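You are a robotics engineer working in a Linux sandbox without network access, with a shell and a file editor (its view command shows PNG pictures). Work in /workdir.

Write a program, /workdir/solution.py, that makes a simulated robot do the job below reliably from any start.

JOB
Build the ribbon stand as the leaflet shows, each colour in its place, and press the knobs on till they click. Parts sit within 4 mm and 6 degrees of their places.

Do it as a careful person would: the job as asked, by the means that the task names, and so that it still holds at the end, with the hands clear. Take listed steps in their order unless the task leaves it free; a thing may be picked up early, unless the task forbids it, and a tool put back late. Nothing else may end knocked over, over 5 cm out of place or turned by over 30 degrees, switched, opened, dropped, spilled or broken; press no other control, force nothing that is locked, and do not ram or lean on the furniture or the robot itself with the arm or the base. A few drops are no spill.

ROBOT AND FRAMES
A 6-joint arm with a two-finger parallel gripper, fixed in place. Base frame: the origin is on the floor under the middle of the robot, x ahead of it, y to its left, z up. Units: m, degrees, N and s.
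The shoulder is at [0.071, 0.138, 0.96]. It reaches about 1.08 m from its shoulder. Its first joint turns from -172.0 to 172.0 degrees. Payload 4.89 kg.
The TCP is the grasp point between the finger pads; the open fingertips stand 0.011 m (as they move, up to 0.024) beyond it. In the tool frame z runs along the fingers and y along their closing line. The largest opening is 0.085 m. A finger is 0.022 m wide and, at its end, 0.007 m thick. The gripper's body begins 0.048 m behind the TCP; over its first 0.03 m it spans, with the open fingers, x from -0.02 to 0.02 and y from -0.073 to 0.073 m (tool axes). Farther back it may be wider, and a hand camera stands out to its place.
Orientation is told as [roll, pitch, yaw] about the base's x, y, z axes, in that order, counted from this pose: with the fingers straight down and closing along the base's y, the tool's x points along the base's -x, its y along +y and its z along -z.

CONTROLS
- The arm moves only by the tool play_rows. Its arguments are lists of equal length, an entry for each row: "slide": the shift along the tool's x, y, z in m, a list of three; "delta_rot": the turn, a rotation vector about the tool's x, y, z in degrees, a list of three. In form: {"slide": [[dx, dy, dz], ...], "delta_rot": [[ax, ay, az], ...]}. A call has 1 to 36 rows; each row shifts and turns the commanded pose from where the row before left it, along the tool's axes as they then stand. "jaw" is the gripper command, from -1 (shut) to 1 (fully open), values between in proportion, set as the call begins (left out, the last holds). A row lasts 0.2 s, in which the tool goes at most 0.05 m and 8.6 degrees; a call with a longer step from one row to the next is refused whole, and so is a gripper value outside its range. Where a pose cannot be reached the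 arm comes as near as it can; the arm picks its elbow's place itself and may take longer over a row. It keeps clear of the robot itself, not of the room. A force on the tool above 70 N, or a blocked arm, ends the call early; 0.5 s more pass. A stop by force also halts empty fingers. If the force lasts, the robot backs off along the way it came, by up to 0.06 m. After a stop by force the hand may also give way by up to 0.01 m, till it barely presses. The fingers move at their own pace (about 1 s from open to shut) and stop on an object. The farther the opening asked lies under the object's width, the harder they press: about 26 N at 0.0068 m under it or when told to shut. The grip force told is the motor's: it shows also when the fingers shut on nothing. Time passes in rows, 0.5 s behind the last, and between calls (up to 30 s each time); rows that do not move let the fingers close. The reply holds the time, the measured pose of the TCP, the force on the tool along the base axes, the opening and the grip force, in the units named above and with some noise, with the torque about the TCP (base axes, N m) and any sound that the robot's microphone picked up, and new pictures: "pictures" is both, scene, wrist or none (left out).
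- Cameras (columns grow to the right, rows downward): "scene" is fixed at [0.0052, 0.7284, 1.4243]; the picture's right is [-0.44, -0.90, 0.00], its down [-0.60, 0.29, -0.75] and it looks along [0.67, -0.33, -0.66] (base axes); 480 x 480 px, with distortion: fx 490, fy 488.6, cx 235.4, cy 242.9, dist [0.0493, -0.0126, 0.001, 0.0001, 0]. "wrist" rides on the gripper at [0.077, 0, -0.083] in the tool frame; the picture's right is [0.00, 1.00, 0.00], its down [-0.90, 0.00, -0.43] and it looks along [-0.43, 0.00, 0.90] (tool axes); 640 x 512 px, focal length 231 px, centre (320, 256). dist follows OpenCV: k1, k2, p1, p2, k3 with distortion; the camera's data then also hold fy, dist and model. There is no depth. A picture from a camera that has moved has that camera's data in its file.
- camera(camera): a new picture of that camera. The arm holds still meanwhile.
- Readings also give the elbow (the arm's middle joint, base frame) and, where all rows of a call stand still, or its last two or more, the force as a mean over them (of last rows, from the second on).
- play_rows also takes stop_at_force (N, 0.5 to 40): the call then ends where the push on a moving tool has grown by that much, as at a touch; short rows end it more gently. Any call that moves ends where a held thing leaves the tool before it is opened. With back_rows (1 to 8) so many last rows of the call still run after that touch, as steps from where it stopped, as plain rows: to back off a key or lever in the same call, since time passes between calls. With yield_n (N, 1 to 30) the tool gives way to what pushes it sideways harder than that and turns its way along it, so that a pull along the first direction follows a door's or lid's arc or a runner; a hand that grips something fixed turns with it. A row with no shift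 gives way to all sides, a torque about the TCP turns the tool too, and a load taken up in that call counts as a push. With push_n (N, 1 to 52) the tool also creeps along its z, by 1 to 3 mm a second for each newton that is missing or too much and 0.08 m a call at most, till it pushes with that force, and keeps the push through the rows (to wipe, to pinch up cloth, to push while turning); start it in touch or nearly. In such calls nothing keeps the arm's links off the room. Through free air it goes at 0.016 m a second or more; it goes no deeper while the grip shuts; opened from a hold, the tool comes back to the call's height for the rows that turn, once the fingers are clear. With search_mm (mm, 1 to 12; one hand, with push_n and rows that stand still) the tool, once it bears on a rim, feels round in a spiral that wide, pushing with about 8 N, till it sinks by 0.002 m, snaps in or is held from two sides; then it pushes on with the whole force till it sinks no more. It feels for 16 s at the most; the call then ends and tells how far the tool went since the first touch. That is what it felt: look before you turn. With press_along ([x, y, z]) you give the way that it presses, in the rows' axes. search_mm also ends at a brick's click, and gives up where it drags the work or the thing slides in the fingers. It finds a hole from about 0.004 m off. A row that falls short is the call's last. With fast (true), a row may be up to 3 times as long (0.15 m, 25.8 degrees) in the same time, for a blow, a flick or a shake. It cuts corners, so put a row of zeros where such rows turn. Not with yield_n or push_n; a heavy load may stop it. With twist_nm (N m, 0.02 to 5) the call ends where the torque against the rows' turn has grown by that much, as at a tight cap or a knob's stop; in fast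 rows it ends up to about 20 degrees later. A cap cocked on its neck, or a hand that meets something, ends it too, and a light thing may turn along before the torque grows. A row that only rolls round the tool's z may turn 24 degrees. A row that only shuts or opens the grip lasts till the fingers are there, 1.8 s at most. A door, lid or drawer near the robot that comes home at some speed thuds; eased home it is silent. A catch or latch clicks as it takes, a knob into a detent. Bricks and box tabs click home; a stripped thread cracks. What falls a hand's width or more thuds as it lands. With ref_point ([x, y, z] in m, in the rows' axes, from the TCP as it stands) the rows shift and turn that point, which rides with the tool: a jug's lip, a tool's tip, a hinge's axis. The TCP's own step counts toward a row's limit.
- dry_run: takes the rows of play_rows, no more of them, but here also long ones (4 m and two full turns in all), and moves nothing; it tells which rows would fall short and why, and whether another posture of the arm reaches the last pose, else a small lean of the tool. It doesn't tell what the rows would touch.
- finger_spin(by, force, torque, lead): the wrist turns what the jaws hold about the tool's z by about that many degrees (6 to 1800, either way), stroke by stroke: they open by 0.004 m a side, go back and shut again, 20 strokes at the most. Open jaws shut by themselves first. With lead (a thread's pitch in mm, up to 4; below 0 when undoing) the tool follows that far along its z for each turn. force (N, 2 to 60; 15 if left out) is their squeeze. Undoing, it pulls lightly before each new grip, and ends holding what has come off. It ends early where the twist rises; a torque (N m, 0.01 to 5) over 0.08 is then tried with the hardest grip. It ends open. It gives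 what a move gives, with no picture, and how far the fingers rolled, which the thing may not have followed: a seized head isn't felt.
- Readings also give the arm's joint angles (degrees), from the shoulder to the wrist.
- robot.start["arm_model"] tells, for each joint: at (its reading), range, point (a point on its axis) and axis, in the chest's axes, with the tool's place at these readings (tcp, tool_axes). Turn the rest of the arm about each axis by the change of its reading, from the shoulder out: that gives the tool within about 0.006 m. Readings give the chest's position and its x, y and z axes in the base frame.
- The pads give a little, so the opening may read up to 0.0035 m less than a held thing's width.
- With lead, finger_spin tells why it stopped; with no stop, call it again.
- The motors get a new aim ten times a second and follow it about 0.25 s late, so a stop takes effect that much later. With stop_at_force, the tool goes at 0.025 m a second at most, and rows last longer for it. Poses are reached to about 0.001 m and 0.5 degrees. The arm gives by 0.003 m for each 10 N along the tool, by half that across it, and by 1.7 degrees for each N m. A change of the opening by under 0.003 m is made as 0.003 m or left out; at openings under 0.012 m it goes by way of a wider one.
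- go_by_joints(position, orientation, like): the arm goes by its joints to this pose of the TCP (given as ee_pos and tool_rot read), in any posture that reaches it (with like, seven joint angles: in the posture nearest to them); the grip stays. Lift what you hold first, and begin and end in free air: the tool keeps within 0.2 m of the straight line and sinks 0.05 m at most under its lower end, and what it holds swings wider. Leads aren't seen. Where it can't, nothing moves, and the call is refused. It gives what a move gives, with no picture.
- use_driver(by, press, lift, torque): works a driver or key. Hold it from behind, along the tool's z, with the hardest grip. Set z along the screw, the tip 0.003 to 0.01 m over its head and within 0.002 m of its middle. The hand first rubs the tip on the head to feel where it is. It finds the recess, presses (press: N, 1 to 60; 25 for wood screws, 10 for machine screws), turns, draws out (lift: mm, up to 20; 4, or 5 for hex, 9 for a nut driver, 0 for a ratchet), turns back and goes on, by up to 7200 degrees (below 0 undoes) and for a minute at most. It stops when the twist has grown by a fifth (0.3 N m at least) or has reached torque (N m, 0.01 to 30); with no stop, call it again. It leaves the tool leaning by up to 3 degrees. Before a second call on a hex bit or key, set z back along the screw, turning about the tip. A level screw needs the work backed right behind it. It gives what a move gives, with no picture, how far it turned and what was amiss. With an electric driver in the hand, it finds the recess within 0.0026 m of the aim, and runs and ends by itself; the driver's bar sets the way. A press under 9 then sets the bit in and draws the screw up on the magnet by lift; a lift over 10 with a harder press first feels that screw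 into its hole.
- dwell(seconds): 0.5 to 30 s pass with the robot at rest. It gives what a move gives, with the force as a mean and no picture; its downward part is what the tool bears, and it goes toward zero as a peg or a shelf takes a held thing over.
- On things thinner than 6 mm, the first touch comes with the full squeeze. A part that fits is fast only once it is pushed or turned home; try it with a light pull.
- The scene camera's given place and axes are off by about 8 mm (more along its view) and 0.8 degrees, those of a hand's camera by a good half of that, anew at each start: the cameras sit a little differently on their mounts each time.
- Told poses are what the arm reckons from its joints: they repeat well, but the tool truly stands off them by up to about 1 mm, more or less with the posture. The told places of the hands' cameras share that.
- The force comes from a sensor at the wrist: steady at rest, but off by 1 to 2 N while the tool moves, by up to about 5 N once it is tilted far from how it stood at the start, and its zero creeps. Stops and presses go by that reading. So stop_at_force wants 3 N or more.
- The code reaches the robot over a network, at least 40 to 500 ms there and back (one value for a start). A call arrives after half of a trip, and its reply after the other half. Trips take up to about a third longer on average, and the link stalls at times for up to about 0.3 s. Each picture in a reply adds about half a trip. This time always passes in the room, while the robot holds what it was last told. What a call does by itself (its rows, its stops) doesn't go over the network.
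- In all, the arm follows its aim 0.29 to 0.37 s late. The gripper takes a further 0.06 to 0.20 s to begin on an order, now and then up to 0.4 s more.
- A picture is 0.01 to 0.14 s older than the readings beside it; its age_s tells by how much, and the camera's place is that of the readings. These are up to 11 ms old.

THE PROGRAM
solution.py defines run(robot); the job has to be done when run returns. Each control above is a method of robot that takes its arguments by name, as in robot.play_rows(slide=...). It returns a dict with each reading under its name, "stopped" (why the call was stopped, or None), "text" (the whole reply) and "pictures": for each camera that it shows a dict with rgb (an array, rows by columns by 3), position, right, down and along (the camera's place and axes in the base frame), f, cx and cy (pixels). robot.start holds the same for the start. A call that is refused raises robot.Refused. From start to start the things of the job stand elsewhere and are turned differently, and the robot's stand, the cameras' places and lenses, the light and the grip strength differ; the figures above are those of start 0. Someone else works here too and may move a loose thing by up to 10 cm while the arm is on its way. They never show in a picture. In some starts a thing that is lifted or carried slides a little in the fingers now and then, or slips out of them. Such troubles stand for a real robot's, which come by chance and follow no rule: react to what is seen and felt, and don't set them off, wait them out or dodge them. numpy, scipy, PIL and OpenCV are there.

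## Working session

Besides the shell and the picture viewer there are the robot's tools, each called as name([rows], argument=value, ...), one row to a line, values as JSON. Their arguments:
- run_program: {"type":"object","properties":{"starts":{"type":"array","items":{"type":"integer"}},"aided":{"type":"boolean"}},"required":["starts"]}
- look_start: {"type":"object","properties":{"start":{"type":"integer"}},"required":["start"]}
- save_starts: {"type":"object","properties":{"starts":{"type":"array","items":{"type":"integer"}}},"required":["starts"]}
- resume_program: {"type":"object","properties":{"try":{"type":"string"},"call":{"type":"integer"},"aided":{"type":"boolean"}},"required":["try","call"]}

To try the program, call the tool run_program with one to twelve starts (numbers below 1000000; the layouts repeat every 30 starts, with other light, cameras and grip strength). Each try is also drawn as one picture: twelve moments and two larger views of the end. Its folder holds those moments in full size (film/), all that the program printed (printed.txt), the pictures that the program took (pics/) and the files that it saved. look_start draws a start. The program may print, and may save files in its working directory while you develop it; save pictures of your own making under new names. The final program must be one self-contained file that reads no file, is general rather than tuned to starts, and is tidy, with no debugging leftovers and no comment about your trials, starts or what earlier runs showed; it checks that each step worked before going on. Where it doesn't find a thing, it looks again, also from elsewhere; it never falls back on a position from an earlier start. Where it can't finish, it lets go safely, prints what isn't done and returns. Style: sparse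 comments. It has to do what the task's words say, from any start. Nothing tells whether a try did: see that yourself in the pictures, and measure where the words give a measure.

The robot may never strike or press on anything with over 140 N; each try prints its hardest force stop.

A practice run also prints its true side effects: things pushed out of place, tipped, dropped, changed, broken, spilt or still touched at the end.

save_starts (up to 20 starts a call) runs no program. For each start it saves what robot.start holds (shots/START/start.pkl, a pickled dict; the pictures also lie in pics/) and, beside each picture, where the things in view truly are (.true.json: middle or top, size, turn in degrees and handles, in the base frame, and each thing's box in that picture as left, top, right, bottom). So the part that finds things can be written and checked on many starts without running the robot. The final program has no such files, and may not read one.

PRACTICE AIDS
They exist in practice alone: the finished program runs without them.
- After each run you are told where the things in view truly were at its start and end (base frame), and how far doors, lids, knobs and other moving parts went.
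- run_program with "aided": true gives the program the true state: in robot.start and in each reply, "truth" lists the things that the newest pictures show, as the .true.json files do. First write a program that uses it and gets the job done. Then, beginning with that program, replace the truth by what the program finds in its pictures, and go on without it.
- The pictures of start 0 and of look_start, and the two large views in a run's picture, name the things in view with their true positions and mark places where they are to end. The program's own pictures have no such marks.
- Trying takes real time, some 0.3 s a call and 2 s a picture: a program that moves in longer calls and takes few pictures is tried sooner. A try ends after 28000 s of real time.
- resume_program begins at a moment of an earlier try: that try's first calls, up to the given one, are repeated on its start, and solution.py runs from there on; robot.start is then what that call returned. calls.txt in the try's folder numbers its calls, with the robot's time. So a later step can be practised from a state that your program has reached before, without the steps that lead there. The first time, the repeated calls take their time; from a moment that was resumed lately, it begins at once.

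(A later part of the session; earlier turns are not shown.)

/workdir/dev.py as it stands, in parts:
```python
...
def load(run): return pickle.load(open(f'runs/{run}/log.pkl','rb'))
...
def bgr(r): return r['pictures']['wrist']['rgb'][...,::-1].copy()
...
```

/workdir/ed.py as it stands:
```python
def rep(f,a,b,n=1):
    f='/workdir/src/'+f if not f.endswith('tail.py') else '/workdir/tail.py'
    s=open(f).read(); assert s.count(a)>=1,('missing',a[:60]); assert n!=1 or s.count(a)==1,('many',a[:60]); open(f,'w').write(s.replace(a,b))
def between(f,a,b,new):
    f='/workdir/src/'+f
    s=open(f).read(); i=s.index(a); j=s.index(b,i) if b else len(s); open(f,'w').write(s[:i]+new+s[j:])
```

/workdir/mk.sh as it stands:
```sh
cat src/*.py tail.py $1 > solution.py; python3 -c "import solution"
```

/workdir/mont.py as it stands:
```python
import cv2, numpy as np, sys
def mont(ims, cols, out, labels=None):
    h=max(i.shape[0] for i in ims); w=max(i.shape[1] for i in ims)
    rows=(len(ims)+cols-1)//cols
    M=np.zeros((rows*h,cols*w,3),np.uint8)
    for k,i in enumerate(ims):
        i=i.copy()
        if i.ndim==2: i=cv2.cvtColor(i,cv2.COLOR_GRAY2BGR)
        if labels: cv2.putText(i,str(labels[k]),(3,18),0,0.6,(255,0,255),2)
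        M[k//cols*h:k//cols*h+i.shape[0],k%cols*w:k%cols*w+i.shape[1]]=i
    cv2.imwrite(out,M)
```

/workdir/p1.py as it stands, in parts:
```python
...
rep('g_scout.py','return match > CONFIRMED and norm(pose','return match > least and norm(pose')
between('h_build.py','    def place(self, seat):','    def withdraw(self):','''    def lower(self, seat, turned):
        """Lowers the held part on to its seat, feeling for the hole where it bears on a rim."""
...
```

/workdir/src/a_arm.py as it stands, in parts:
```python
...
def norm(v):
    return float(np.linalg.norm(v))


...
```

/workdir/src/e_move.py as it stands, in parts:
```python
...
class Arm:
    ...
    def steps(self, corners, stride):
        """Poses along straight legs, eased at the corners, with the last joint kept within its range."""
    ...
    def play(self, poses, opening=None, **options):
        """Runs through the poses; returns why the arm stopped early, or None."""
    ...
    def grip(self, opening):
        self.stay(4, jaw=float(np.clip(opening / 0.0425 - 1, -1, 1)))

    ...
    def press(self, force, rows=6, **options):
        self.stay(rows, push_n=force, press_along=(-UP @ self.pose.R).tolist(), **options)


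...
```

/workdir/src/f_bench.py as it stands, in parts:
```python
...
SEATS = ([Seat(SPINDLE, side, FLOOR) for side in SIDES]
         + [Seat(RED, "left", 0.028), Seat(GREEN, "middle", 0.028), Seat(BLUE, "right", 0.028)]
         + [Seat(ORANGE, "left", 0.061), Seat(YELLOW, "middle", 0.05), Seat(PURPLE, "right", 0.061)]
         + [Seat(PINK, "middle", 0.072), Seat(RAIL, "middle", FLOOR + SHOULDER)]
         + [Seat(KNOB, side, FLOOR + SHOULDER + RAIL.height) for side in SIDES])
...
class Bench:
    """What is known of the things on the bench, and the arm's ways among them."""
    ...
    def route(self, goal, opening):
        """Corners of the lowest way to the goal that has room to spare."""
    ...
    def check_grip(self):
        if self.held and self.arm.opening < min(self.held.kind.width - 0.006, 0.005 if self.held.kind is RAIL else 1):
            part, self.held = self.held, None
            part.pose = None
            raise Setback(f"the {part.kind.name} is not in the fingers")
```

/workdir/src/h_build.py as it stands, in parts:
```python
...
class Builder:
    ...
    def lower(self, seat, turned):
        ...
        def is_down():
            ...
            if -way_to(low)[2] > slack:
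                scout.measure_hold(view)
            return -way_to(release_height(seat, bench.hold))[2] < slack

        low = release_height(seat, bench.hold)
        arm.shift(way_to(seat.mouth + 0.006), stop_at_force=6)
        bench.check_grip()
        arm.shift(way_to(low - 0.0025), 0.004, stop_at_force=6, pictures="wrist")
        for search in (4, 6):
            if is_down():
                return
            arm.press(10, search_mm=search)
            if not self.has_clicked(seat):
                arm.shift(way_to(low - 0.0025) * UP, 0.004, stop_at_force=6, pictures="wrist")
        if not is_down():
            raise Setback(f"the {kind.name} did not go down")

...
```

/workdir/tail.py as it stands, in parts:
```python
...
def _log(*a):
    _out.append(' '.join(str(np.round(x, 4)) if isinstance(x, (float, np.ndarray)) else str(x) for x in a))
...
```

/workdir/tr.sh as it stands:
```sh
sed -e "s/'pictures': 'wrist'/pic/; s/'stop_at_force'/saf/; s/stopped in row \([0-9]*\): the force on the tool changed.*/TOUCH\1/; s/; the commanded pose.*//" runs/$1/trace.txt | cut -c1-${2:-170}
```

```bash
cd /workdir && sh tr.sh 010_start11 230 | awk '/PICK/{n++} n==2' | head -40; sh tr.sh 010_start11 230 | grep "identify =>"; grep -h "search_mm" runs/010*/trace.txt | sed 's/.* w 0.0[0-9]* //' | cut -c1-220
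```

```text
PICK 
    plan_grasp => [ 0.   0.  81.3] z[ 0.  0. -1.] yaw180.0 0.03
  #28 t106.4 n11 {pic, 'jaw': 1.0} [0.4379, 0.6639, 0.8944] [-0.1, 0.2, 89.8] F [-0.2, 0.01, 0.21] w 0.0853 
    fit track 0.71 moved [ 0.2 -0.1 -0. ] [0.  0.1 0. ] -> [438.3 663.8 738.9] z[ 0.001 -0.     1.   ] yaw90.0
  #29 t110.8 n17 {saf: 6, pic, 'jaw': -0.29} [0.438, 0.6642, 0.8196] [0.0, 0.2, 89.8] F [-0.13, 0.08, 0.33] w 0.03 
    fit track 0.91 moved [-0.  -0.7 -0.1] [-0.  0.  0.] -> [438.2 663.1 738.8] z[0.002 0.001 1.   ] yaw90.0
  #30 t113.1 n4 {'jaw': -1.0} [0.438, 0.6642, 0.8197] [0.0, 0.2, 89.8] F [-0.04, 0.1, 0.48] w 0.0159 
  #31 t115.1 n6 {pic} [0.4378, 0.6641, 0.8644] [0.0, 0.2, 89.8] F [-0.04, -0.18, -0.33] w 0.0159 
    measure_hold => [ 0.7 -0.  80.7] z[ 0.003 -0.    -1.   ] yaw179.8 ERR [-0.2 -1.9 -1.3] tilt 0/0
PLACE 
  #32 t120.8 n23 {pic} [0.5839, 0.399, 0.8666] [0.1, 0.3, 46.2] F [-0.06, -0.09, -0.21] w 0.0159 
    measure_hold => [ 0.7  0.1 80.7] z[ 0.003 -0.002 -1.   ] yaw179.8 ERR [-0.8 -1.7 -1.1] tilt 0/0
    fit track 0.97 moved [ 0.  -0.3 -0.1] [ 0.   0.  -0.1] -> [581.7 397.6 738.7] z[0. 0. 1.] yaw-43.8
  #33 t122.8 n5 {saf: 6} [0.5826, 0.3984, 0.8541] [0.1, 0.3, 46.2] F [-0.23, -0.07, -0.05] w 0.0159 
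  #34 t124.5 n11 {saf: 6, pic} [0.5822, 0.3982, 0.8446] [0.1, 0.3, 46.2] F [-0.3, -0.6, 0.1] w 0.0159 TOUCH5
    fit track 0.97 moved [-0.3 -0.  -0. ] [0. 0. 0.] -> [581.4 397.5 738.8] z[0. 0. 1.] yaw-43.8
    measure_hold => [ 0.7  0.1 80.7] z[ 0.003 -0.002 -1.   ] yaw179.8 ERR [-0.5 -1.5 -1.1] tilt 0/0
  #35 t143.4 n6 {'push_n': 10, 'search_mm': 4} [0.581, 0.3948, 0.8232] [0.0, 0.4, 46.2] F [-0.67, -0.13, 7.32] w 0.0159 the tool went since the first touch: [-0.0014, -0.003, -0.0006]
  #36 t144.9 n3 {saf: 6, pic} [0.5812, 0.3951, 0.8232] [0.0, 0.3, 46.2] F [-5.01, -3.2, 14.18] w 0.0159 
    fit track 0.97 moved [-1.2 -3.6 -0.3] [0. 0. 0.] -> [580.1 393.9 738.6] z[0. 0. 1.] yaw-43.8
  #37 t146.4 n3  [0.5812, 0.3949, 0.8233] [0.0, 0.2, 46.2] F [-2.33, -1.03, 5.82] w 0.0159 
  #38 t148.8 n4 {'jaw': -0.29} [0.5811, 0.3949, 0.8234] [0.0, 0.1, 46.2] F [-0.31, -0.06, 0.46] w 0.0305 
  #39 t151.3 n8 {pic} [0.5817, 0.3955, 0.9213] [0.0, 0.1, 46.2] F [-0.39, -0.11, 0.17] w 0.0305 
    fit track 0.97 moved [ 0.   0.2 -0. ] [0.  0.  0.1] -> [580.2 394.1 738.8] z[0. 0. 1.] yaw-43.7
    fit on_seat 0.53 moved [-0.5  0.3 -0. ] [0.3 0.3 0. ] -> [579.7 394.4 742.9] z[ 0.005 -0.006  1.   ] yaw-43.7
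    on_seat => True
    identify => False 0.7398 [ 0.0003  0.0004 -0.0002] missing ['knob'] ['leaflet', 'rest', 'rack']
    identify => False 0.7387 [0.0004 0.0002 0.0011] missing ['knob'] ['leaflet', 'rest', 'rack']
    identify => True 0.7389 [0.0004 0.0003 0.001 ] missing [] ['leaflet', 'rest', 'rack']
the tool went since the first touch: [0.0008, -0.0002, -0.0214] | stopped in row 6: it sank and bears again, or is held from two sides; the commanded pose is now the measured one
the tool went since the first touch: [-0.0002, -0.0015, -0.0007]
the tool went since the first touch: [0.0, -0.0022, -0.0001] | stopped in row 6: it sank and bears again, or is held from two sides; the commanded pose is now the measured one
the tool went since the first touch: [0.0021, -0.0019, -0.0005] | stopped in row 6: it sank and bears again, or is held from two sides; the commanded pose is now the measured one
the tool went since the first touch: [0.0003, 0.0004, -0.0213] | stopped in row 6: it sank and bears again, or is held from two sides; the commanded pose is now the measured one
the tool went since the first touch: [0.0003, -0.0007, -0.0216] | stopped in row 6: it sank and bears again, or is held from two sides; the commanded pose is now the measured one
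the tool went since the first touch: [-0.0014, -0.003, -0.0006]
the tool went since the first touch: [0.0006, -0.0008, -0.0215] | stopped in row 6: it sank and bears again, or is held from two sides; the commanded pose is now the measured one
the tool went since the first touch: [-0.0011, -0.0023, -0.0006]
the tool went since the first touch: [-0.0023, -0.0012, -0.0006]
the tool went since the first touch: [-0.0012, -0.0008, -0.0007]
the tool went since the first touch: [-0.0015, -0.0018, -0.0014]
the tool went since the first touch: [0.0001, -0.0001, -0.0209] | stopped in row 6: it sank and bears again, or is held from two sides; the commanded pose is now the measured one
the tool went since the first touch: [-0.0004, -0.0025, -0.0002] | stopped in row 6: it sank and bears again, or is held from two sides; the commanded pose is now the measured one
```

```bash
cd /workdir && sh tr.sh 010_start2 250 | grep -B9 -A22 "is not in the fingers" | grep -v "fit track"; grep -h -B3 "is not in the fingers" runs/009_start3/trace.txt | cut -c1-300
```

```text
  #83 t292.4 n20 {pic, 'jaw': 1.0} [0.7941, -0.0292, 0.8244] [0.0, 0.2, -10.1] F [-0.52, -0.51, 0.2] w 0.0853 
  #84 t295.9 n14 {saf: 6, pic, 'jaw': 0.65} [0.7938, -0.0293, 0.7648] [0.0, 0.2, -10.1] F [-0.32, -0.68, 0.26] w 0.0705 
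  #85 t297.8 n4 {'jaw': -1.0} [0.7938, -0.0293, 0.7649] [0.0, 0.2, -10.1] F [-0.35, -0.75, 0.46] w 0.0556 
  #86 t299.4 n5 {pic} [0.7937, -0.0292, 0.7945] [0.0, 0.2, -10.1] F [-0.61, -1.02, -0.39] w 0.0556 
    measure_hold => [-0.  -0.1 23.9] z[ 0.003 -0.    -1.   ] yaw179.9 ERR [ 0.7 -1.3  0.6] tilt 0/0
PLACE 
  #87 t302.7 n23 {pic} [0.666, 0.1634, 0.8626] [0.0, -0.1, -9.2] F [-0.4, -0.4, 0.2] w 0.0 stopped in row 12: the held thing left the tool
SETBACK the yellow spool is not in the fingers
RECOVER
  #88 t305.2 n4 {'jaw': 0.65} [0.6661, 0.1633, 0.8628] [0.0, -0.1, -9.2] F [-0.48, -0.79, 0.11] w 0.0705 
  #89 t307.0 n6 {pic} [0.6662, 0.1633, 0.9261] [0.0, -0.1, -9.2] F [-0.82, -0.65, -0.25] w 0.0705 
  #90 t311.5 n19 {pic, 'jaw': 1.0} [0.6664, 0.2043, 0.9395] [-0.2, -9.7, -89.8] F [-1.0, -0.7, 0.18] w 0.0853 
  #91 t317.0 n24 {pic, 'jaw': 1.0} [0.6254, 0.1529, 0.9396] [-0.2, -10.2, 15.0] F [-0.53, -0.86, -0.27] w 0.0853 
  #92 t322.3 n23 {pic, 'jaw': 1.0} [0.6869, 0.1277, 0.9396] [0.3, -10.2, 120.0] F [-0.42, -0.84, -0.49] w 0.0853 
    fit on_seat 0.03 moved [-0.5 -1.  -1. ] [ 0.3 -0.1  0. ] -> [623.7 350.  789.8] z[-0.002 -0.004  1.   ] yaw-58.5
    on_seat => False
SEARCH ('yellow spool', None)   
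    clouds => [([696.0, 98.0, 760.0], 538)]
    find_fallen 0.95 [697.9  95.5 740.9] z[0. 0. 1.] yaw0.0
    search => True [697.9  95.5 740.9] z[0. 0. 1.] yaw0.0 ERR [ 0.9 -0.5  0.9] tilt 0/0
PICK 
    plan_grasp => [ 0.   0.  24.1] z[ 0.  0. -1.] yaw180.0 0.07
  #93 t329.5 n25 {pic, 'jaw': 1.0} [0.6983, 0.0954, 0.8251] [0.0, -0.2, 10.3] F [-0.02, -0.86, 0.01] w 0.0853 
  #94 t333.2 n15 {saf: 6, pic, 'jaw': 0.65} [0.6982, 0.0955, 0.7655] [0.0, -0.2, 10.3] F [-0.18, -0.87, 0.08] w 0.0705 
  #95 t335.1 n4 {'jaw': -1.0} [0.6981, 0.0955, 0.7656] [0.0, -0.2, 10.3] F [-0.29, -0.83, 0.27] w 0.0551 
  #96 t336.8 n5 {pic} [0.6981, 0.0954, 0.7953] [0.0, -0.2, 10.3] F [-0.41, -0.53, -0.46] w 0.0551 
    measure_hold => [ 1.2  0.1 22.7] z[-0.015  0.002 -1.   ] yaw180.0 ERR [-0.4  0.5 -0.1] tilt 1/0
PLACE 
  #103 t331.1 n15 {'pictures': 'wrist'} [0.4812, 0.151, 0.8181] [0.0, 0.1, 0.0] F [0.1, 0.2, -0.3] w 0.0239 stopped in row 4: the held thing left the tool; the commanded pose is now the measured one
SETBACK the pink spool is not in the fingers
```

```bash
cd /workdir && cat > p2.py <<'E'
from ed import *
rep('h_build.py','''        for search in (4, 6):
            if is_down():
                return
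            arm.press(10, search_mm=search)
''','''        for search in (0, 4, 6):
            if is_down():
                return
            if search:
                arm.press(10, search_mm=search)
''')
E
python3 p2.py; cat > drop.py <<'E'

# ---- deliberate drops (development only) ----
_drop = {'seat': None, 'plan': None}
_fill = Builder.fill
def _fill2(self, seat):
    if _drop['plan'] is None:
        rng = np.random.default_rng(int(abs(self.arm.robot.start['pictures']['scene']['rgb'].astype(float).sum())))
        _drop['plan'] = {int(k): rng.uniform(0.15, 0.98) for k in (rng.integers(0, 3), rng.integers(3, 10), rng.integers(11, 14))}
        if rng.uniform() < 0.6: _drop['plan'][10] = rng.uniform(0.15, 0.98)
        print({k: round(v, 2) for k, v in _drop['plan'].items()})
    _drop['share'] = _drop['plan'].get(SEATS.index(seat))
    return _fill(self, seat)
Builder.fill = _fill2
_travel = Bench.travel
def _travel2(self, goal, opening=None):
    if self.held and _drop.get('share'):
        arm = self.arm
        poses = arm.steps([arm.pose, *self.route(goal, arm.opening)], 0.035)
        k = max(1, int(len(poses) * _drop['share']) - 1); _drop['share'] = None
        _log('DROP', self.held.kind.name, k, len(poses))
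        arm.play(poses[:k]); arm.play(poses[k:k + 3], opening=min(0.085, self.held.kind.width + 0.004)); arm.grip(0)
        self.check_grip()
    return _travel(self, goal, opening)
Bench.travel = _travel2
E
sh mk.sh drop.py; cat > check.py <<'E'
import pickle,glob,sys,numpy as np
def ok(T):
    b=[t for t in T if 'base' in t['name']]
    if not b: return 'no base'
    b=b[0]; c=np.array(b['centre']); d=np.array([np.cos(np.radians(b['yaw'])),np.sin(np.radians(b['yaw'])),0]); bad=[]
    for n,x,z in [('red',-1,.7845),('orange',-1,.8175),('green',0,.779),('yellow',0,.801),('pink',0,.823),('blue',1,.7845),('purple',1,.8175),('top rail',0,.845),('knob',-1,.8618),('knob',0,.8618),('knob',1,.8618)]:
        p=c+.088*x*d; p[2]=z
        if not any(t['name'].startswith(n) and np.linalg.norm(t['centre']-p)<.0032 and abs(t['centre'][2]-z)<.001 for t in T): bad.append(n)
    return bad or 'OK'
if __name__=='__main__':
  for f in sorted(glob.glob(f'runs/{sys.argv[1]}*/log.pkl')):
    L=pickle.load(open(f,'rb')); print(f.split('/')[1],ok(L[-1].get('truth',[])+L[-2].get('truth',[])))
E
python3 check.py 010 | tr '\n' ';'
```

```text
010_start0 OK;010_start1 OK;010_start10 OK;010_start11 OK;010_start12 OK;010_start14 OK;010_start16 OK;010_start2 OK;010_start4 OK;010_start5 OK;010_start7 OK;010_start8 OK;
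```

run_program(starts=[17,18,19,22,23,24,25,26], aided=true)

```text
start 17: the program ran to its end; ended at 293 s after 75 calls; force stops 0; side effects: none; picture: runs/011_start17/film.png
truly, at the start (base frame, m): ribbon stand base middle [0.626, 0.402, 0.754], turned -37.0 degrees; spindle middle [0.435, 0.739, 0.798], turned -45.0 degrees; spindle middle [0.474, 0.7, 0.798], turned -45.0 degrees; spindle middle [0.513, 0.661, 0.798], turned -45.0 degrees; red ribbon spool middle [0.991, 0.135, 0.756], turned 25.0 degrees; orange ribbon spool middle [0.687, 0.18, 0.756], turned -161.0 degrees; green ribbon spool middle [0.797, 0.403, 0.751], turned 137.0 degrees; yellow ribbon spool middle [0.808, 0.09, 0.751], turned -73.0 degrees; pink ribbon spool middle [0.858, 0.212, 0.751], turned -129.0 degrees; blue ribbon spool middle [0.885, 0.329, 0.756], turned -98.0 degrees; purple ribbon spool middle [0.569, 0.256, 0.756], turned -31.0 degrees; top rail middle [0.389, 0.615, 0.759], turned -45.0 degrees; knob middle [0.404, 0.531, 0.751], turned -54.0 degrees; knob middle [0.491, 0.774, 0.751], turned 4.0 degrees; knob middle [0.496, 0.588, 0.751], turned -3.0 degrees
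truly, at the end (base frame, m): ribbon stand base middle [0.626, 0.402, 0.754], turned -37.0 degrees; spindle middle [0.58, 0.692, 0.748], turned 38.0 degrees; spindle middle [0.626, 0.402, 0.802], turned -82.0 degrees; spindle middle [0.555, 0.454, 0.802], turned -71.0 degrees; red ribbon spool middle [0.991, 0.135, 0.756], turned 25.0 degrees; orange ribbon spool middle [0.687, 0.18, 0.756], turned -161.0 degrees; green ribbon spool middle [0.797, 0.403, 0.751], turned 137.0 degrees; yellow ribbon spool middle [0.808, 0.09, 0.751], turned -73.0 degrees; pink ribbon spool middle [0.858, 0.212, 0.751], turned -129.0 degrees; blue ribbon spool middle [0.885, 0.329, 0.756], turned -98.0 degrees; purple ribbon spool middle [0.569, 0.256, 0.756], turned -31.0 degrees; top rail middle [0.389, 0.615, 0.759], turned -45.0 degrees; knob middle [0.404, 0.531, 0.751], turned -54.0 degrees; knob middle [0.491, 0.774, 0.751], turned 4.0 degrees; knob middle [0.496, 0.588, 0.751], turned -3.0 degrees
{2: 0.33, 3: 0.74, 13: 0.76}
Stopped: there is no way to take hold of the spindle.
Not done: spindle (right), red spool (left), green spool (middle), blue spool (right), orange spool (left), yellow spool (middle), purple spool (right), pink spool (middle), top rail (middle), knob (left), knob (middle), knob (right)
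['spindle is not in the fingers', 'e is no way to take hold of the spindle', 'e is no way to take hold of the spindle', 'e is no way to take hold of the spindle', 'e is no way to take hold of the spindle', 'e is no way to take hold of the spindle', 'e is no way to take hold of the spindle', 'e is no way to take hold of the spindle'] cpu 17

start 18: the program ran to its end; ended at 739 s after 225 calls; force stops 0; side effects: none; picture: runs/011_start18/film.png
truly, at the start (base frame, m): ribbon stand base middle [0.58, 0.483, 0.754], turned 31.0 degrees; spindle middle [0.435, 0.739, 0.798], turned -45.0 degrees; spindle middle [0.474, 0.7, 0.798], turned -45.0 degrees; spindle middle [0.513, 0.661, 0.798], turned -45.0 degrees; red ribbon spool middle [0.826, 0.165, 0.756], turned 156.0 degrees; orange ribbon spool middle [0.435, 0.335, 0.756], turned -6.0 degrees; green ribbon spool middle [0.541, 0.242, 0.751], turned -43.0 degrees; yellow ribbon spool middle [0.787, 0.319, 0.751], turned -8.0 degrees; pink ribbon spool middle [0.912, 0.208, 0.751], turned 119.0 degrees; blue ribbon spool middle [0.758, 0.467, 0.756], turned 79.0 degrees; purple ribbon spool middle [0.611, 0.188, 0.756], turned -178.0 degrees; top rail middle [0.389, 0.615, 0.759], turned -45.0 degrees; knob middle [0.274, 0.593, 0.751], turned -177.0 degrees; knob middle [0.469, 0.779, 0.751], turned 134.0 degrees; knob middle [0.636, 0.333, 0.751], turned -124.0 degrees
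truly, at the end (base frame, m): ribbon stand base middle [0.58, 0.483, 0.754], turned 31.0 degrees; red ribbon spool middle [0.504, 0.437, 0.784], turned 117.0 degrees; orange ribbon spool middle [0.505, 0.437, 0.817], turned 66.0 degrees; green ribbon spool middle [0.58, 0.482, 0.779], turned -92.0 degrees; yellow ribbon spool middle [0.58, 0.483, 0.801], turned -36.0 degrees; pink ribbon spool middle [0.579, 0.483, 0.823], turned 90.0 degrees; blue ribbon spool middle [0.655, 0.528, 0.784], turned 79.0 degrees; purple ribbon spool middle [0.655, 0.529, 0.817], turned -87.0 degrees; top rail middle [0.579, 0.482, 0.845], turned -149.0 degrees; knob middle [0.655, 0.528, 0.862], turned -137.0 degrees; knob middle [0.579, 0.483, 0.862], turned 136.0 degrees; knob middle [0.505, 0.437, 0.862], turned -43.0 degrees
{2: 0.75, 3: 0.21, 12: 0.67, 10: 0.15}
The ribbon stand is built.
['spindle is not in the fingers', 'fingers met something on the way to the spindle', 'fingers met something on the way to the spindle', 'red spool is not in the fingers', 'top rail is not in the fingers', 'knob is not in the fingers'] cpu 41

start 19: the program ran to its end; ended at 325 s after 79 calls; force stops 0; side effects: none; picture: runs/011_start19/film.png
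truly, at the start (base frame, m): ribbon stand base middle [0.67, 0.494, 0.754], turned -40.0 degrees; spindle middle [0.505, 0.81, 0.798], turned -45.0 degrees; spindle middle [0.544, 0.771, 0.798], turned -45.0 degrees; spindle middle [0.583, 0.732, 0.798], turned -45.0 degrees; red ribbon spool middle [0.882, 0.152, 0.756], turned 89.0 degrees; orange ribbon spool middle [0.589, 0.388, 0.756], turned -142.0 degrees; green ribbon spool middle [0.777, 0.2, 0.751], turned -137.0 degrees; yellow ribbon spool middle [0.704, 0.286, 0.751], turned -116.0 degrees; pink ribbon spool middle [0.967, 0.216, 0.751], turned 159.0 degrees; blue ribbon spool middle [0.874, 0.295, 0.756], turned -148.0 degrees; purple ribbon spool middle [0.939, 0.066, 0.756], turned 41.0 degrees; top rail middle [0.459, 0.686, 0.759], turned -45.0 degrees; knob middle [0.444, 0.528, 0.751], turned 114.0 degrees; knob middle [0.689, 0.607, 0.751], turned 66.0 degrees; knob middle [0.754, 0.577, 0.751], turned -66.0 degrees
truly, at the end (base frame, m): ribbon stand base middle [0.67, 0.494, 0.754], turned -40.0 degrees; spindle middle [0.715, 0.326, 0.748], turned -73.0 degrees; spindle middle [0.67, 0.494, 0.802], turned -75.0 degrees; spindle middle [0.603, 0.551, 0.802], turned -75.0 degrees; red ribbon spool middle [0.882, 0.152, 0.756], turned 89.0 degrees; orange ribbon spool middle [0.589, 0.388, 0.756], turned -142.0 degrees; green ribbon spool middle [0.777, 0.2, 0.751], turned -137.0 degrees; yellow ribbon spool middle [0.704, 0.286, 0.751], turned -116.0 degrees; pink ribbon spool middle [0.967, 0.216, 0.751], turned 159.0 degrees; blue ribbon spool middle [0.874, 0.295, 0.756], turned -148.0 degrees; purple ribbon spool middle [0.939, 0.066, 0.756], turned 41.0 degrees; top rail middle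 [0.459, 0.686, 0.759], turned -45.0 degrees; knob middle [0.444, 0.528, 0.751], turned 114.0 degrees; knob middle [0.689, 0.607, 0.751], turned 66.0 degrees; knob middle [0.754, 0.577, 0.751], turned -66.0 degrees
{2: 0.97, 3: 0.68, 11: 0.26}
Stopped: there is no way to take hold of the spindle.
Not done: spindle (right), red spool (left), green spool (middle), blue spool (right), orange spool (left), yellow spool (middle), purple spool (right), pink spool (middle), top rail (middle), knob (left), knob (middle), knob (right)
['spindle is not in the fingers', 'e is no way to take hold of the spindle', 'e is no way to take hold of the spindle', 'e is no way to take hold of the spindle', 'e is no way to take hold of the spindle', 'e is no way to take hold of the spindle', 'e is no way to take hold of the spindle', 'e is no way to take hold of the spindle'] cpu 18

start 22: the program ran to its end; ended at 801 s after 218 calls; force stops 0; side effects: none; picture: runs/011_start22/film.png
truly, at the start (base frame, m): ribbon stand base middle [0.467, 0.493, 0.754], turned 87.0 degrees; spindle middle [0.329, 0.845, 0.798], turned -45.0 degrees; spindle middle [0.368, 0.806, 0.798], turned -45.0 degrees; spindle middle [0.407, 0.767, 0.798], turned -45.0 degrees; red ribbon spool middle [0.604, 0.313, 0.756], turned -49.0 degrees; orange ribbon spool middle [0.795, 0.149, 0.756], turned 120.0 degrees; green ribbon spool middle [0.846, 0.419, 0.751], turned -105.0 degrees; yellow ribbon spool middle [0.737, 0.398, 0.751], turned -120.0 degrees; pink ribbon spool middle [0.653, 0.626, 0.751], turned 127.0 degrees; blue ribbon spool middle [0.742, 0.537, 0.756], turned -56.0 degrees; purple ribbon spool middle [0.743, 0.266, 0.756], turned 149.0 degrees; top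 rail middle [0.283, 0.721, 0.759], turned -45.0 degrees; knob middle [0.104, 0.853, 0.751], turned -27.0 degrees; knob middle [0.174, 0.664, 0.751], turned -120.0 degrees; knob middle [0.529, 0.712, 0.751], turned 81.0 degrees
truly, at the end (base frame, m): ribbon stand base middle [0.468, 0.493, 0.754], turned 87.0 degrees; spindle middle [0.472, 0.581, 0.802], turned -82.0 degrees; spindle middle [0.468, 0.492, 0.802], turned -84.0 degrees; red ribbon spool middle [0.463, 0.405, 0.784], turned -71.0 degrees; orange ribbon spool middle [0.464, 0.405, 0.817], turned 148.0 degrees; green ribbon spool middle [0.468, 0.492, 0.779], turned -48.0 degrees; yellow ribbon spool middle [0.467, 0.492, 0.801], turned -103.0 degrees; pink ribbon spool middle [0.467, 0.492, 0.823], turned 22.0 degrees; blue ribbon spool middle [0.471, 0.581, 0.784], turned -7.0 degrees; purple ribbon spool middle [0.472, 0.581, 0.817], turned 159.0 degrees; top rail middle [0.467, 0.493, 0.845], turned -93.0 degrees; knob middle [0.104, 0.853, 0.751], turned -27.0 degrees; knob middle [0.1, 0.688, 0.751], turned 159.0 degrees; knob middle [0.463, 0.405, 0.862], turned 47.0 degrees
{1: 0.23, 9: 0.89, 12: 0.41}
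Stopped: there is no way to take hold of the knob.
Not done: knob (middle), knob (right)
['spindle is not in the fingers', 'orange spool is not in the fingers', 'pink spool is not in the fingers', 'knob is not in the fingers', 'knob needs another grip', 'e is no way to take hold of the knob', 'e is no way to take hold of the knob', 'e is no way to take hold of the knob'] cpu 56

start 23: the program ran to its end; ended at 651 s after 190 calls; force stops 0; side effects: none; picture: runs/011_start23/film.png
truly, at the start (base frame, m): ribbon stand base middle [0.571, 0.505, 0.754], turned -45.0 degrees; spindle middle [0.364, 0.81, 0.798], turned -45.0 degrees; spindle middle [0.403, 0.771, 0.798], turned -45.0 degrees; spindle middle [0.442, 0.732, 0.798], turned -45.0 degrees; red ribbon spool middle [0.76, 0.117, 0.756], turned -41.0 degrees; orange ribbon spool middle [0.783, 0.469, 0.756], turned -156.0 degrees; green ribbon spool middle [0.608, 0.297, 0.751], turned -115.0 degrees; yellow ribbon spool middle [0.74, 0.356, 0.751], turned 117.0 degrees; pink ribbon spool middle [0.692, 0.249, 0.751], turned -16.0 degrees; blue ribbon spool middle [0.508, 0.407, 0.756], turned -68.0 degrees; purple ribbon spool middle [0.439, 0.325, 0.756], turned 138.0 degrees; top rail middle [0.318, 0.686, 0.759], turned -45.0 degrees; knob middle [0.217, 0.789, 0.751], turned -178.0 degrees; knob middle [0.514, 0.842, 0.751], turned -67.0 degrees; knob middle [0.402, 0.562, 0.751], turned -143.0 degrees
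truly, at the end (base frame, m): ribbon stand base middle [0.57, 0.504, 0.754], turned -45.0 degrees; red ribbon spool middle [0.509, 0.567, 0.784], turned 3.0 degrees; orange ribbon spool middle [0.51, 0.567, 0.817], turned -131.0 degrees; green ribbon spool middle [0.572, 0.504, 0.779], turned -90.0 degrees; yellow ribbon spool middle [0.571, 0.504, 0.801], turned 103.0 degrees; pink ribbon spool middle [0.572, 0.505, 0.823], turned 24.0 degrees; blue ribbon spool middle [0.634, 0.442, 0.784], turned -63.0 degrees; purple ribbon spool middle [0.633, 0.442, 0.817], turned 143.0 degrees; top rail middle [0.57, 0.504, 0.845], turned -45.0 degrees; knob middle [0.634, 0.442, 0.862], turned 147.0 degrees; knob middle [0.571, 0.505, 0.862], turned -82.0 degrees; knob middle [0.509, 0.567, 0.862], turned 159.0 degrees
{0: 0.93, 9: 0.53, 11: 0.63}
The ribbon stand is built.
['pink spool is not in the fingers', 'knob is not in the fingers'] cpu 31

start 24: the program ran to its end; ended at 300 s after 65 calls; force stops 0; side effects: none; picture: runs/011_start24/film.png
truly, at the start (base frame, m): ribbon stand base middle [0.678, 0.466, 0.754], turned 145.0 degrees; spindle middle [0.435, 0.739, 0.798], turned -45.0 degrees; spindle middle [0.474, 0.7, 0.798], turned -45.0 degrees; spindle middle [0.513, 0.661, 0.798], turned -45.0 degrees; red ribbon spool middle [0.786, 0.28, 0.756], turned -124.0 degrees; orange ribbon spool middle [0.627, 0.325, 0.756], turned 87.0 degrees; green ribbon spool middle [0.833, 0.18, 0.751], turned 133.0 degrees; yellow ribbon spool middle [0.93, 0.098, 0.751], turned -117.0 degrees; pink ribbon spool middle [0.845, -0.022, 0.751], turned 9.0 degrees; blue ribbon spool middle [0.933, 0.304, 0.756], turned 15.0 degrees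; purple ribbon spool middle [0.683, 0.134, 0.756], turned -43.0 degrees; top rail middle [0.389, 0.615, 0.759], turned -45.0 degrees; knob middle [0.453, 0.832, 0.751], turned 20.0 degrees; knob middle [0.227, 0.698, 0.751], turned -108.0 degrees; knob middle [0.498, 0.433, 0.751], turned 162.0 degrees
truly, at the end (base frame, m): ribbon stand base middle [0.678, 0.466, 0.754], turned 145.0 degrees; spindle middle [0.435, 0.739, 0.798], turned -45.0 degrees; spindle middle [0.507, 0.652, 0.773], turned 29.0 degrees; spindle middle [0.75, 0.415, 0.802], turned -80.0 degrees; red ribbon spool middle [0.786, 0.28, 0.756], turned -124.0 degrees; orange ribbon spool middle [0.627, 0.325, 0.756], turned 87.0 degrees; green ribbon spool middle [0.833, 0.18, 0.751], turned 133.0 degrees; yellow ribbon spool middle [0.93, 0.098, 0.751], turned -117.0 degrees; pink ribbon spool middle [0.845, -0.022, 0.751], turned 9.0 degrees; blue ribbon spool middle [0.933, 0.304, 0.756], turned 15.0 degrees; purple ribbon spool middle [0.683, 0.134, 0.756], turned -43.0 degrees; top rail middle [0.389, 0.615, 0.759], turned -45.0 degrees; knob middle [0.453, 0.832, 0.751], turned 20.0 degrees; knob middle [0.227, 0.698, 0.751], turned -108.0 degrees; knob middle [0.498, 0.433, 0.751], turned 162.0 degrees
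{1: 0.21, 8: 0.46, 11: 0.61}
Stopped: there is no way to take hold of the spindle.
Not done: spindle (middle), spindle (right), red spool (left), green spool (middle), blue spool (right), orange spool (left), yellow spool (middle), purple spool (right), pink spool (middle), top rail (middle), knob (left), knob (middle), knob (right)
['spindle is not in the fingers', 'e is no way to take hold of the spindle', 'e is no way to take hold of the spindle', 'e is no way to take hold of the spindle', 'e is no way to take hold of the spindle', 'e is no way to take hold of the spindle', 'e is no way to take hold of the spindle', 'e is no way to take hold of the spindle'] cpu 27

start 25: the program ran to its end; ended at 918 s after 231 calls; force stops 0; side effects: none; picture: runs/011_start25/film.png
truly, at the start (base frame, m): ribbon stand base middle [0.457, 0.487, 0.754], turned -45.0 degrees; spindle middle [0.293, 0.81, 0.798], turned -45.0 degrees; spindle middle [0.332, 0.771, 0.798], turned -45.0 degrees; spindle middle [0.371, 0.732, 0.798], turned -45.0 degrees; red ribbon spool middle [0.847, 0.212, 0.756], turned -170.0 degrees; orange ribbon spool middle [0.688, 0.394, 0.756], turned 32.0 degrees; green ribbon spool middle [0.593, 0.524, 0.751], turned 175.0 degrees; yellow ribbon spool middle [0.57, 0.218, 0.751], turned -59.0 degrees; pink ribbon spool middle [0.757, 0.159, 0.751], turned 60.0 degrees; blue ribbon spool middle [0.591, 0.332, 0.756], turned 165.0 degrees; purple ribbon spool middle [0.389, 0.386, 0.756], turned 66.0 degrees; top rail middle [0.247, 0.686, 0.759], turned -45.0 degrees; knob middle [0.262, 0.531, 0.751], turned -106.0 degrees; knob middle [0.337, 0.476, 0.751], turned -76.0 degrees; knob middle [0.601, 0.636, 0.751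], turned 99.0 degrees
truly, at the end (base frame, m): ribbon stand base middle [0.457, 0.486, 0.754], turned -45.0 degrees; spindle middle [0.519, 0.424, 0.802], turned -38.0 degrees; red ribbon spool middle [0.394, 0.549, 0.784], turned -92.0 degrees; orange ribbon spool middle [0.395, 0.549, 0.817], turned 56.0 degrees; green ribbon spool middle [0.457, 0.486, 0.779], turned -169.0 degrees; yellow ribbon spool middle [0.457, 0.486, 0.801], turned -65.0 degrees; pink ribbon spool middle [0.457, 0.487, 0.823], turned 105.0 degrees; blue ribbon spool middle [0.519, 0.425, 0.784], turned 180.0 degrees; purple ribbon spool middle [0.519, 0.424, 0.817], turned 72.0 degrees; top rail middle [0.456, 0.486, 0.845], turned -45.0 degrees; knob middle [0.394, 0.548, 0.862], turned -122.0 degrees; knob middle [0.436, 0.416, 0.754], turned -85.0 degrees; knob middle [0.457, 0.486, 0.862], turned 94.0 degrees
{2: 0.84, 3: 0.23, 11: 0.79}
Stopped: there is no way to take hold of the knob.
Not done: knob (right)
['spindle is not in the fingers', 'red spool is not in the fingers', 'knob is not in the fingers', 'e is no way to take hold of the knob', 'e is no way to take hold of the knob', 'e is no way to take hold of the knob', 'e is no way to take hold of the knob', 'e is no way to take hold of the knob'] cpu 40

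start 26: the program ran to its end; ended at 2202 s after 439 calls; force stops 0; side effects: none; picture: runs/011_start26/film.png
truly, at the start (base frame, m): ribbon stand base middle [0.471, 0.448, 0.754], turned -128.0 degrees; spindle middle [0.329, 0.774, 0.798], turned -45.0 degrees; spindle middle [0.368, 0.735, 0.798], turned -45.0 degrees; spindle middle [0.407, 0.697, 0.798], turned -45.0 degrees; red ribbon spool middle [0.642, 0.277, 0.756], turned 79.0 degrees; orange ribbon spool middle [0.754, 0.317, 0.756], turned 130.0 degrees; green ribbon spool middle [0.568, 0.216, 0.751], turned 89.0 degrees; yellow ribbon spool middle [0.759, 0.165, 0.751], turned -140.0 degrees; pink ribbon spool middle [0.835, 0.113, 0.751], turned 6.0 degrees; blue ribbon spool middle [0.654, 0.437, 0.756], turned 12.0 degrees; purple ribbon spool middle [0.821, 0.265, 0.756], turned -163.0 degrees; top rail middle [0.283, 0.651, 0.759], turned -45.0 degrees; knob middle [0.172, 0.701, 0.751], turned 40.0 degrees; knob middle [0.156, 0.594, 0.751], turned -28.0 degrees; knob middle [0.204, 0.806, 0.751], turned -160.0 degrees
truly, at the end (base frame, m): ribbon stand base middle [0.472, 0.448, 0.754], turned -129.0 degrees; spindle middle [0.471, 0.448, 0.802], turned -124.0 degrees; spindle middle [0.526, 0.516, 0.802], turned 86.0 degrees; spindle middle [0.487, 0.522, 0.776], turned -70.0 degrees; red ribbon spool middle [0.642, 0.277, 0.756], turned 79.0 degrees; orange ribbon spool middle [0.754, 0.317, 0.756], turned 130.0 degrees; green ribbon spool middle [0.568, 0.216, 0.751], turned 89.0 degrees; yellow ribbon spool middle [0.759, 0.165, 0.751], turned -140.0 degrees; pink ribbon spool middle [0.835, 0.113, 0.751], turned 6.0 degrees; blue ribbon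 spool middle [0.654, 0.437, 0.756], turned 12.0 degrees; purple ribbon spool middle [0.821, 0.265, 0.756], turned -163.0 degrees; top rail middle [0.283, 0.651, 0.759], turned -45.0 degrees; knob middle [0.172, 0.701, 0.751], turned 40.0 degrees; knob middle [0.156, 0.594, 0.751], turned -28.0 degrees; knob middle [0.204, 0.806, 0.751], turned -160.0 degrees; leaflet middle [0.662, 0.674, 0.873], turned -43.0 degrees
{0: 0.21, 4: 0.61, 12: 0.38}
Stopped: the spindle was not found.
Not done: spindle (right), red spool (left), green spool (middle), blue spool (right), orange spool (left), yellow spool (middle), purple spool (right), pink spool (middle), top rail (middle), knob (left), knob (middle), knob (right)
['spindle was not seen in its place', 'spindle is not in the fingers', 'spindle did not go down', 'spindle did not go down', 'spindle did not go down', 'spindle did not go down', 'spindle did not go down', 'spindle was not found'] cpu 110
```

```bash
cd /workdir && cat > near.py <<'E'
from dev import *
ims=[]
for a in sys.argv[1:]:
    run,name,xy=a.split(':')[:3]; xy=np.array(xy.split(','),float); L=load(run)
    last=int(a.split(':')[3]) if a.count(':')>2 else len(L)
    best=None
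    for k in range(last-1,max(0,last-14),-1):
        r=L[k]
        if 'wrist' not in r.get('pictures',{}): continue
        T=[t for t in r.get('truth',[]) if name in t['name'] and np.linalg.norm(np.array(t['centre'][:2])-xy)<.02]
        if not T: continue
        p=r['pictures']['wrist']; d=np.array(T[0]['centre'])-p['position']; z=d@p['along']
        u=np.array([p['cx']+p['f']*(d@p['right'])/z,p['cy']+p['f']*(d@p['down'])/z])
        if z>0 and (u>40).all() and u[0]<600 and u[1]<400 and (best is None or z<best[0]): best=(z,k,u,T[0])
    z,k,u,t=best; print(run,k,t['centre'],t['yaw'],t['tilt'])
    h=int(min(120,231*.12/z)); im=cv2.getRectSubPix(bgr(L[k]),(2*h,2*h),tuple(u)); ims.append(cv2.resize(im,(330,330),interpolation=cv2.INTER_CUBIC))
mont(ims,3,'v/a.png')
E
python3 near.py 011_start17:spindle:.58,.692 011_start19:spindle:.715,.326 011_start22:knob:.1,.688 011_start24:spindle:.507,.652 011_start25:knob:.436,.416 011_start26:spindle:.487,.522; for s in 17 19 22 24 25; do grep "search =>" runs/011_start$s/trace.txt | tail -2 | cut -c1-160; done
```

```text
011_start17 71 [0.58, 0.692, 0.748] 38.0 90
011_start19 70 [0.715, 0.326, 0.748] -73.0 90
011_start22 213 [0.1, 0.688, 0.751] 159.0 180
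011_start24 57 [0.507, 0.652, 0.773] 29.0 90
011_start25 223 [0.436, 0.416, 0.754] -85.0 138
011_start26 427 [0.487, 0.522, 0.776] -70.0 90
    search => True [543.9 738.  748.1] z[ 0.617 -0.787  0.003] yaw-51.9 ERR [-0.3  0.4  0.3] tilt 90/90
    search => True [771.7 342.8 747.9] z[-0.958 -0.286 -0.003] yaw16.6 ERR [ 1.1  0.2 -0.2] tilt 90/90
    search => True [100.1 687.5 762.5] z[-0.003  0.002 -1.   ] yaw-27.4 ERR [ 1.  -0.5  0. ] tilt 180/180
    search => True [101.  687.4 762.6] z[-0.002  0.001 -1.   ] yaw-20.6 ERR [ 1.  -0.6  0.1] tilt 180/180
    search => True [479.7 702.  773.8] z[ 0.485 -0.875  0.001] yaw-61.0 ERR [ 0.9 -0.7  0.9] tilt 90/90
    search => False None [([0.262, 0.531, 0.751], 0), ([0.436, 0.416, 0.754], 138), ([0.601, 0.636, 0.751], 0)]
    search => True [432.1 412.6 766.1] z[ 0.35   0.303 -0.887] yaw-139.1 ERR [0.1 0.1 1.9] tilt 152/138
```

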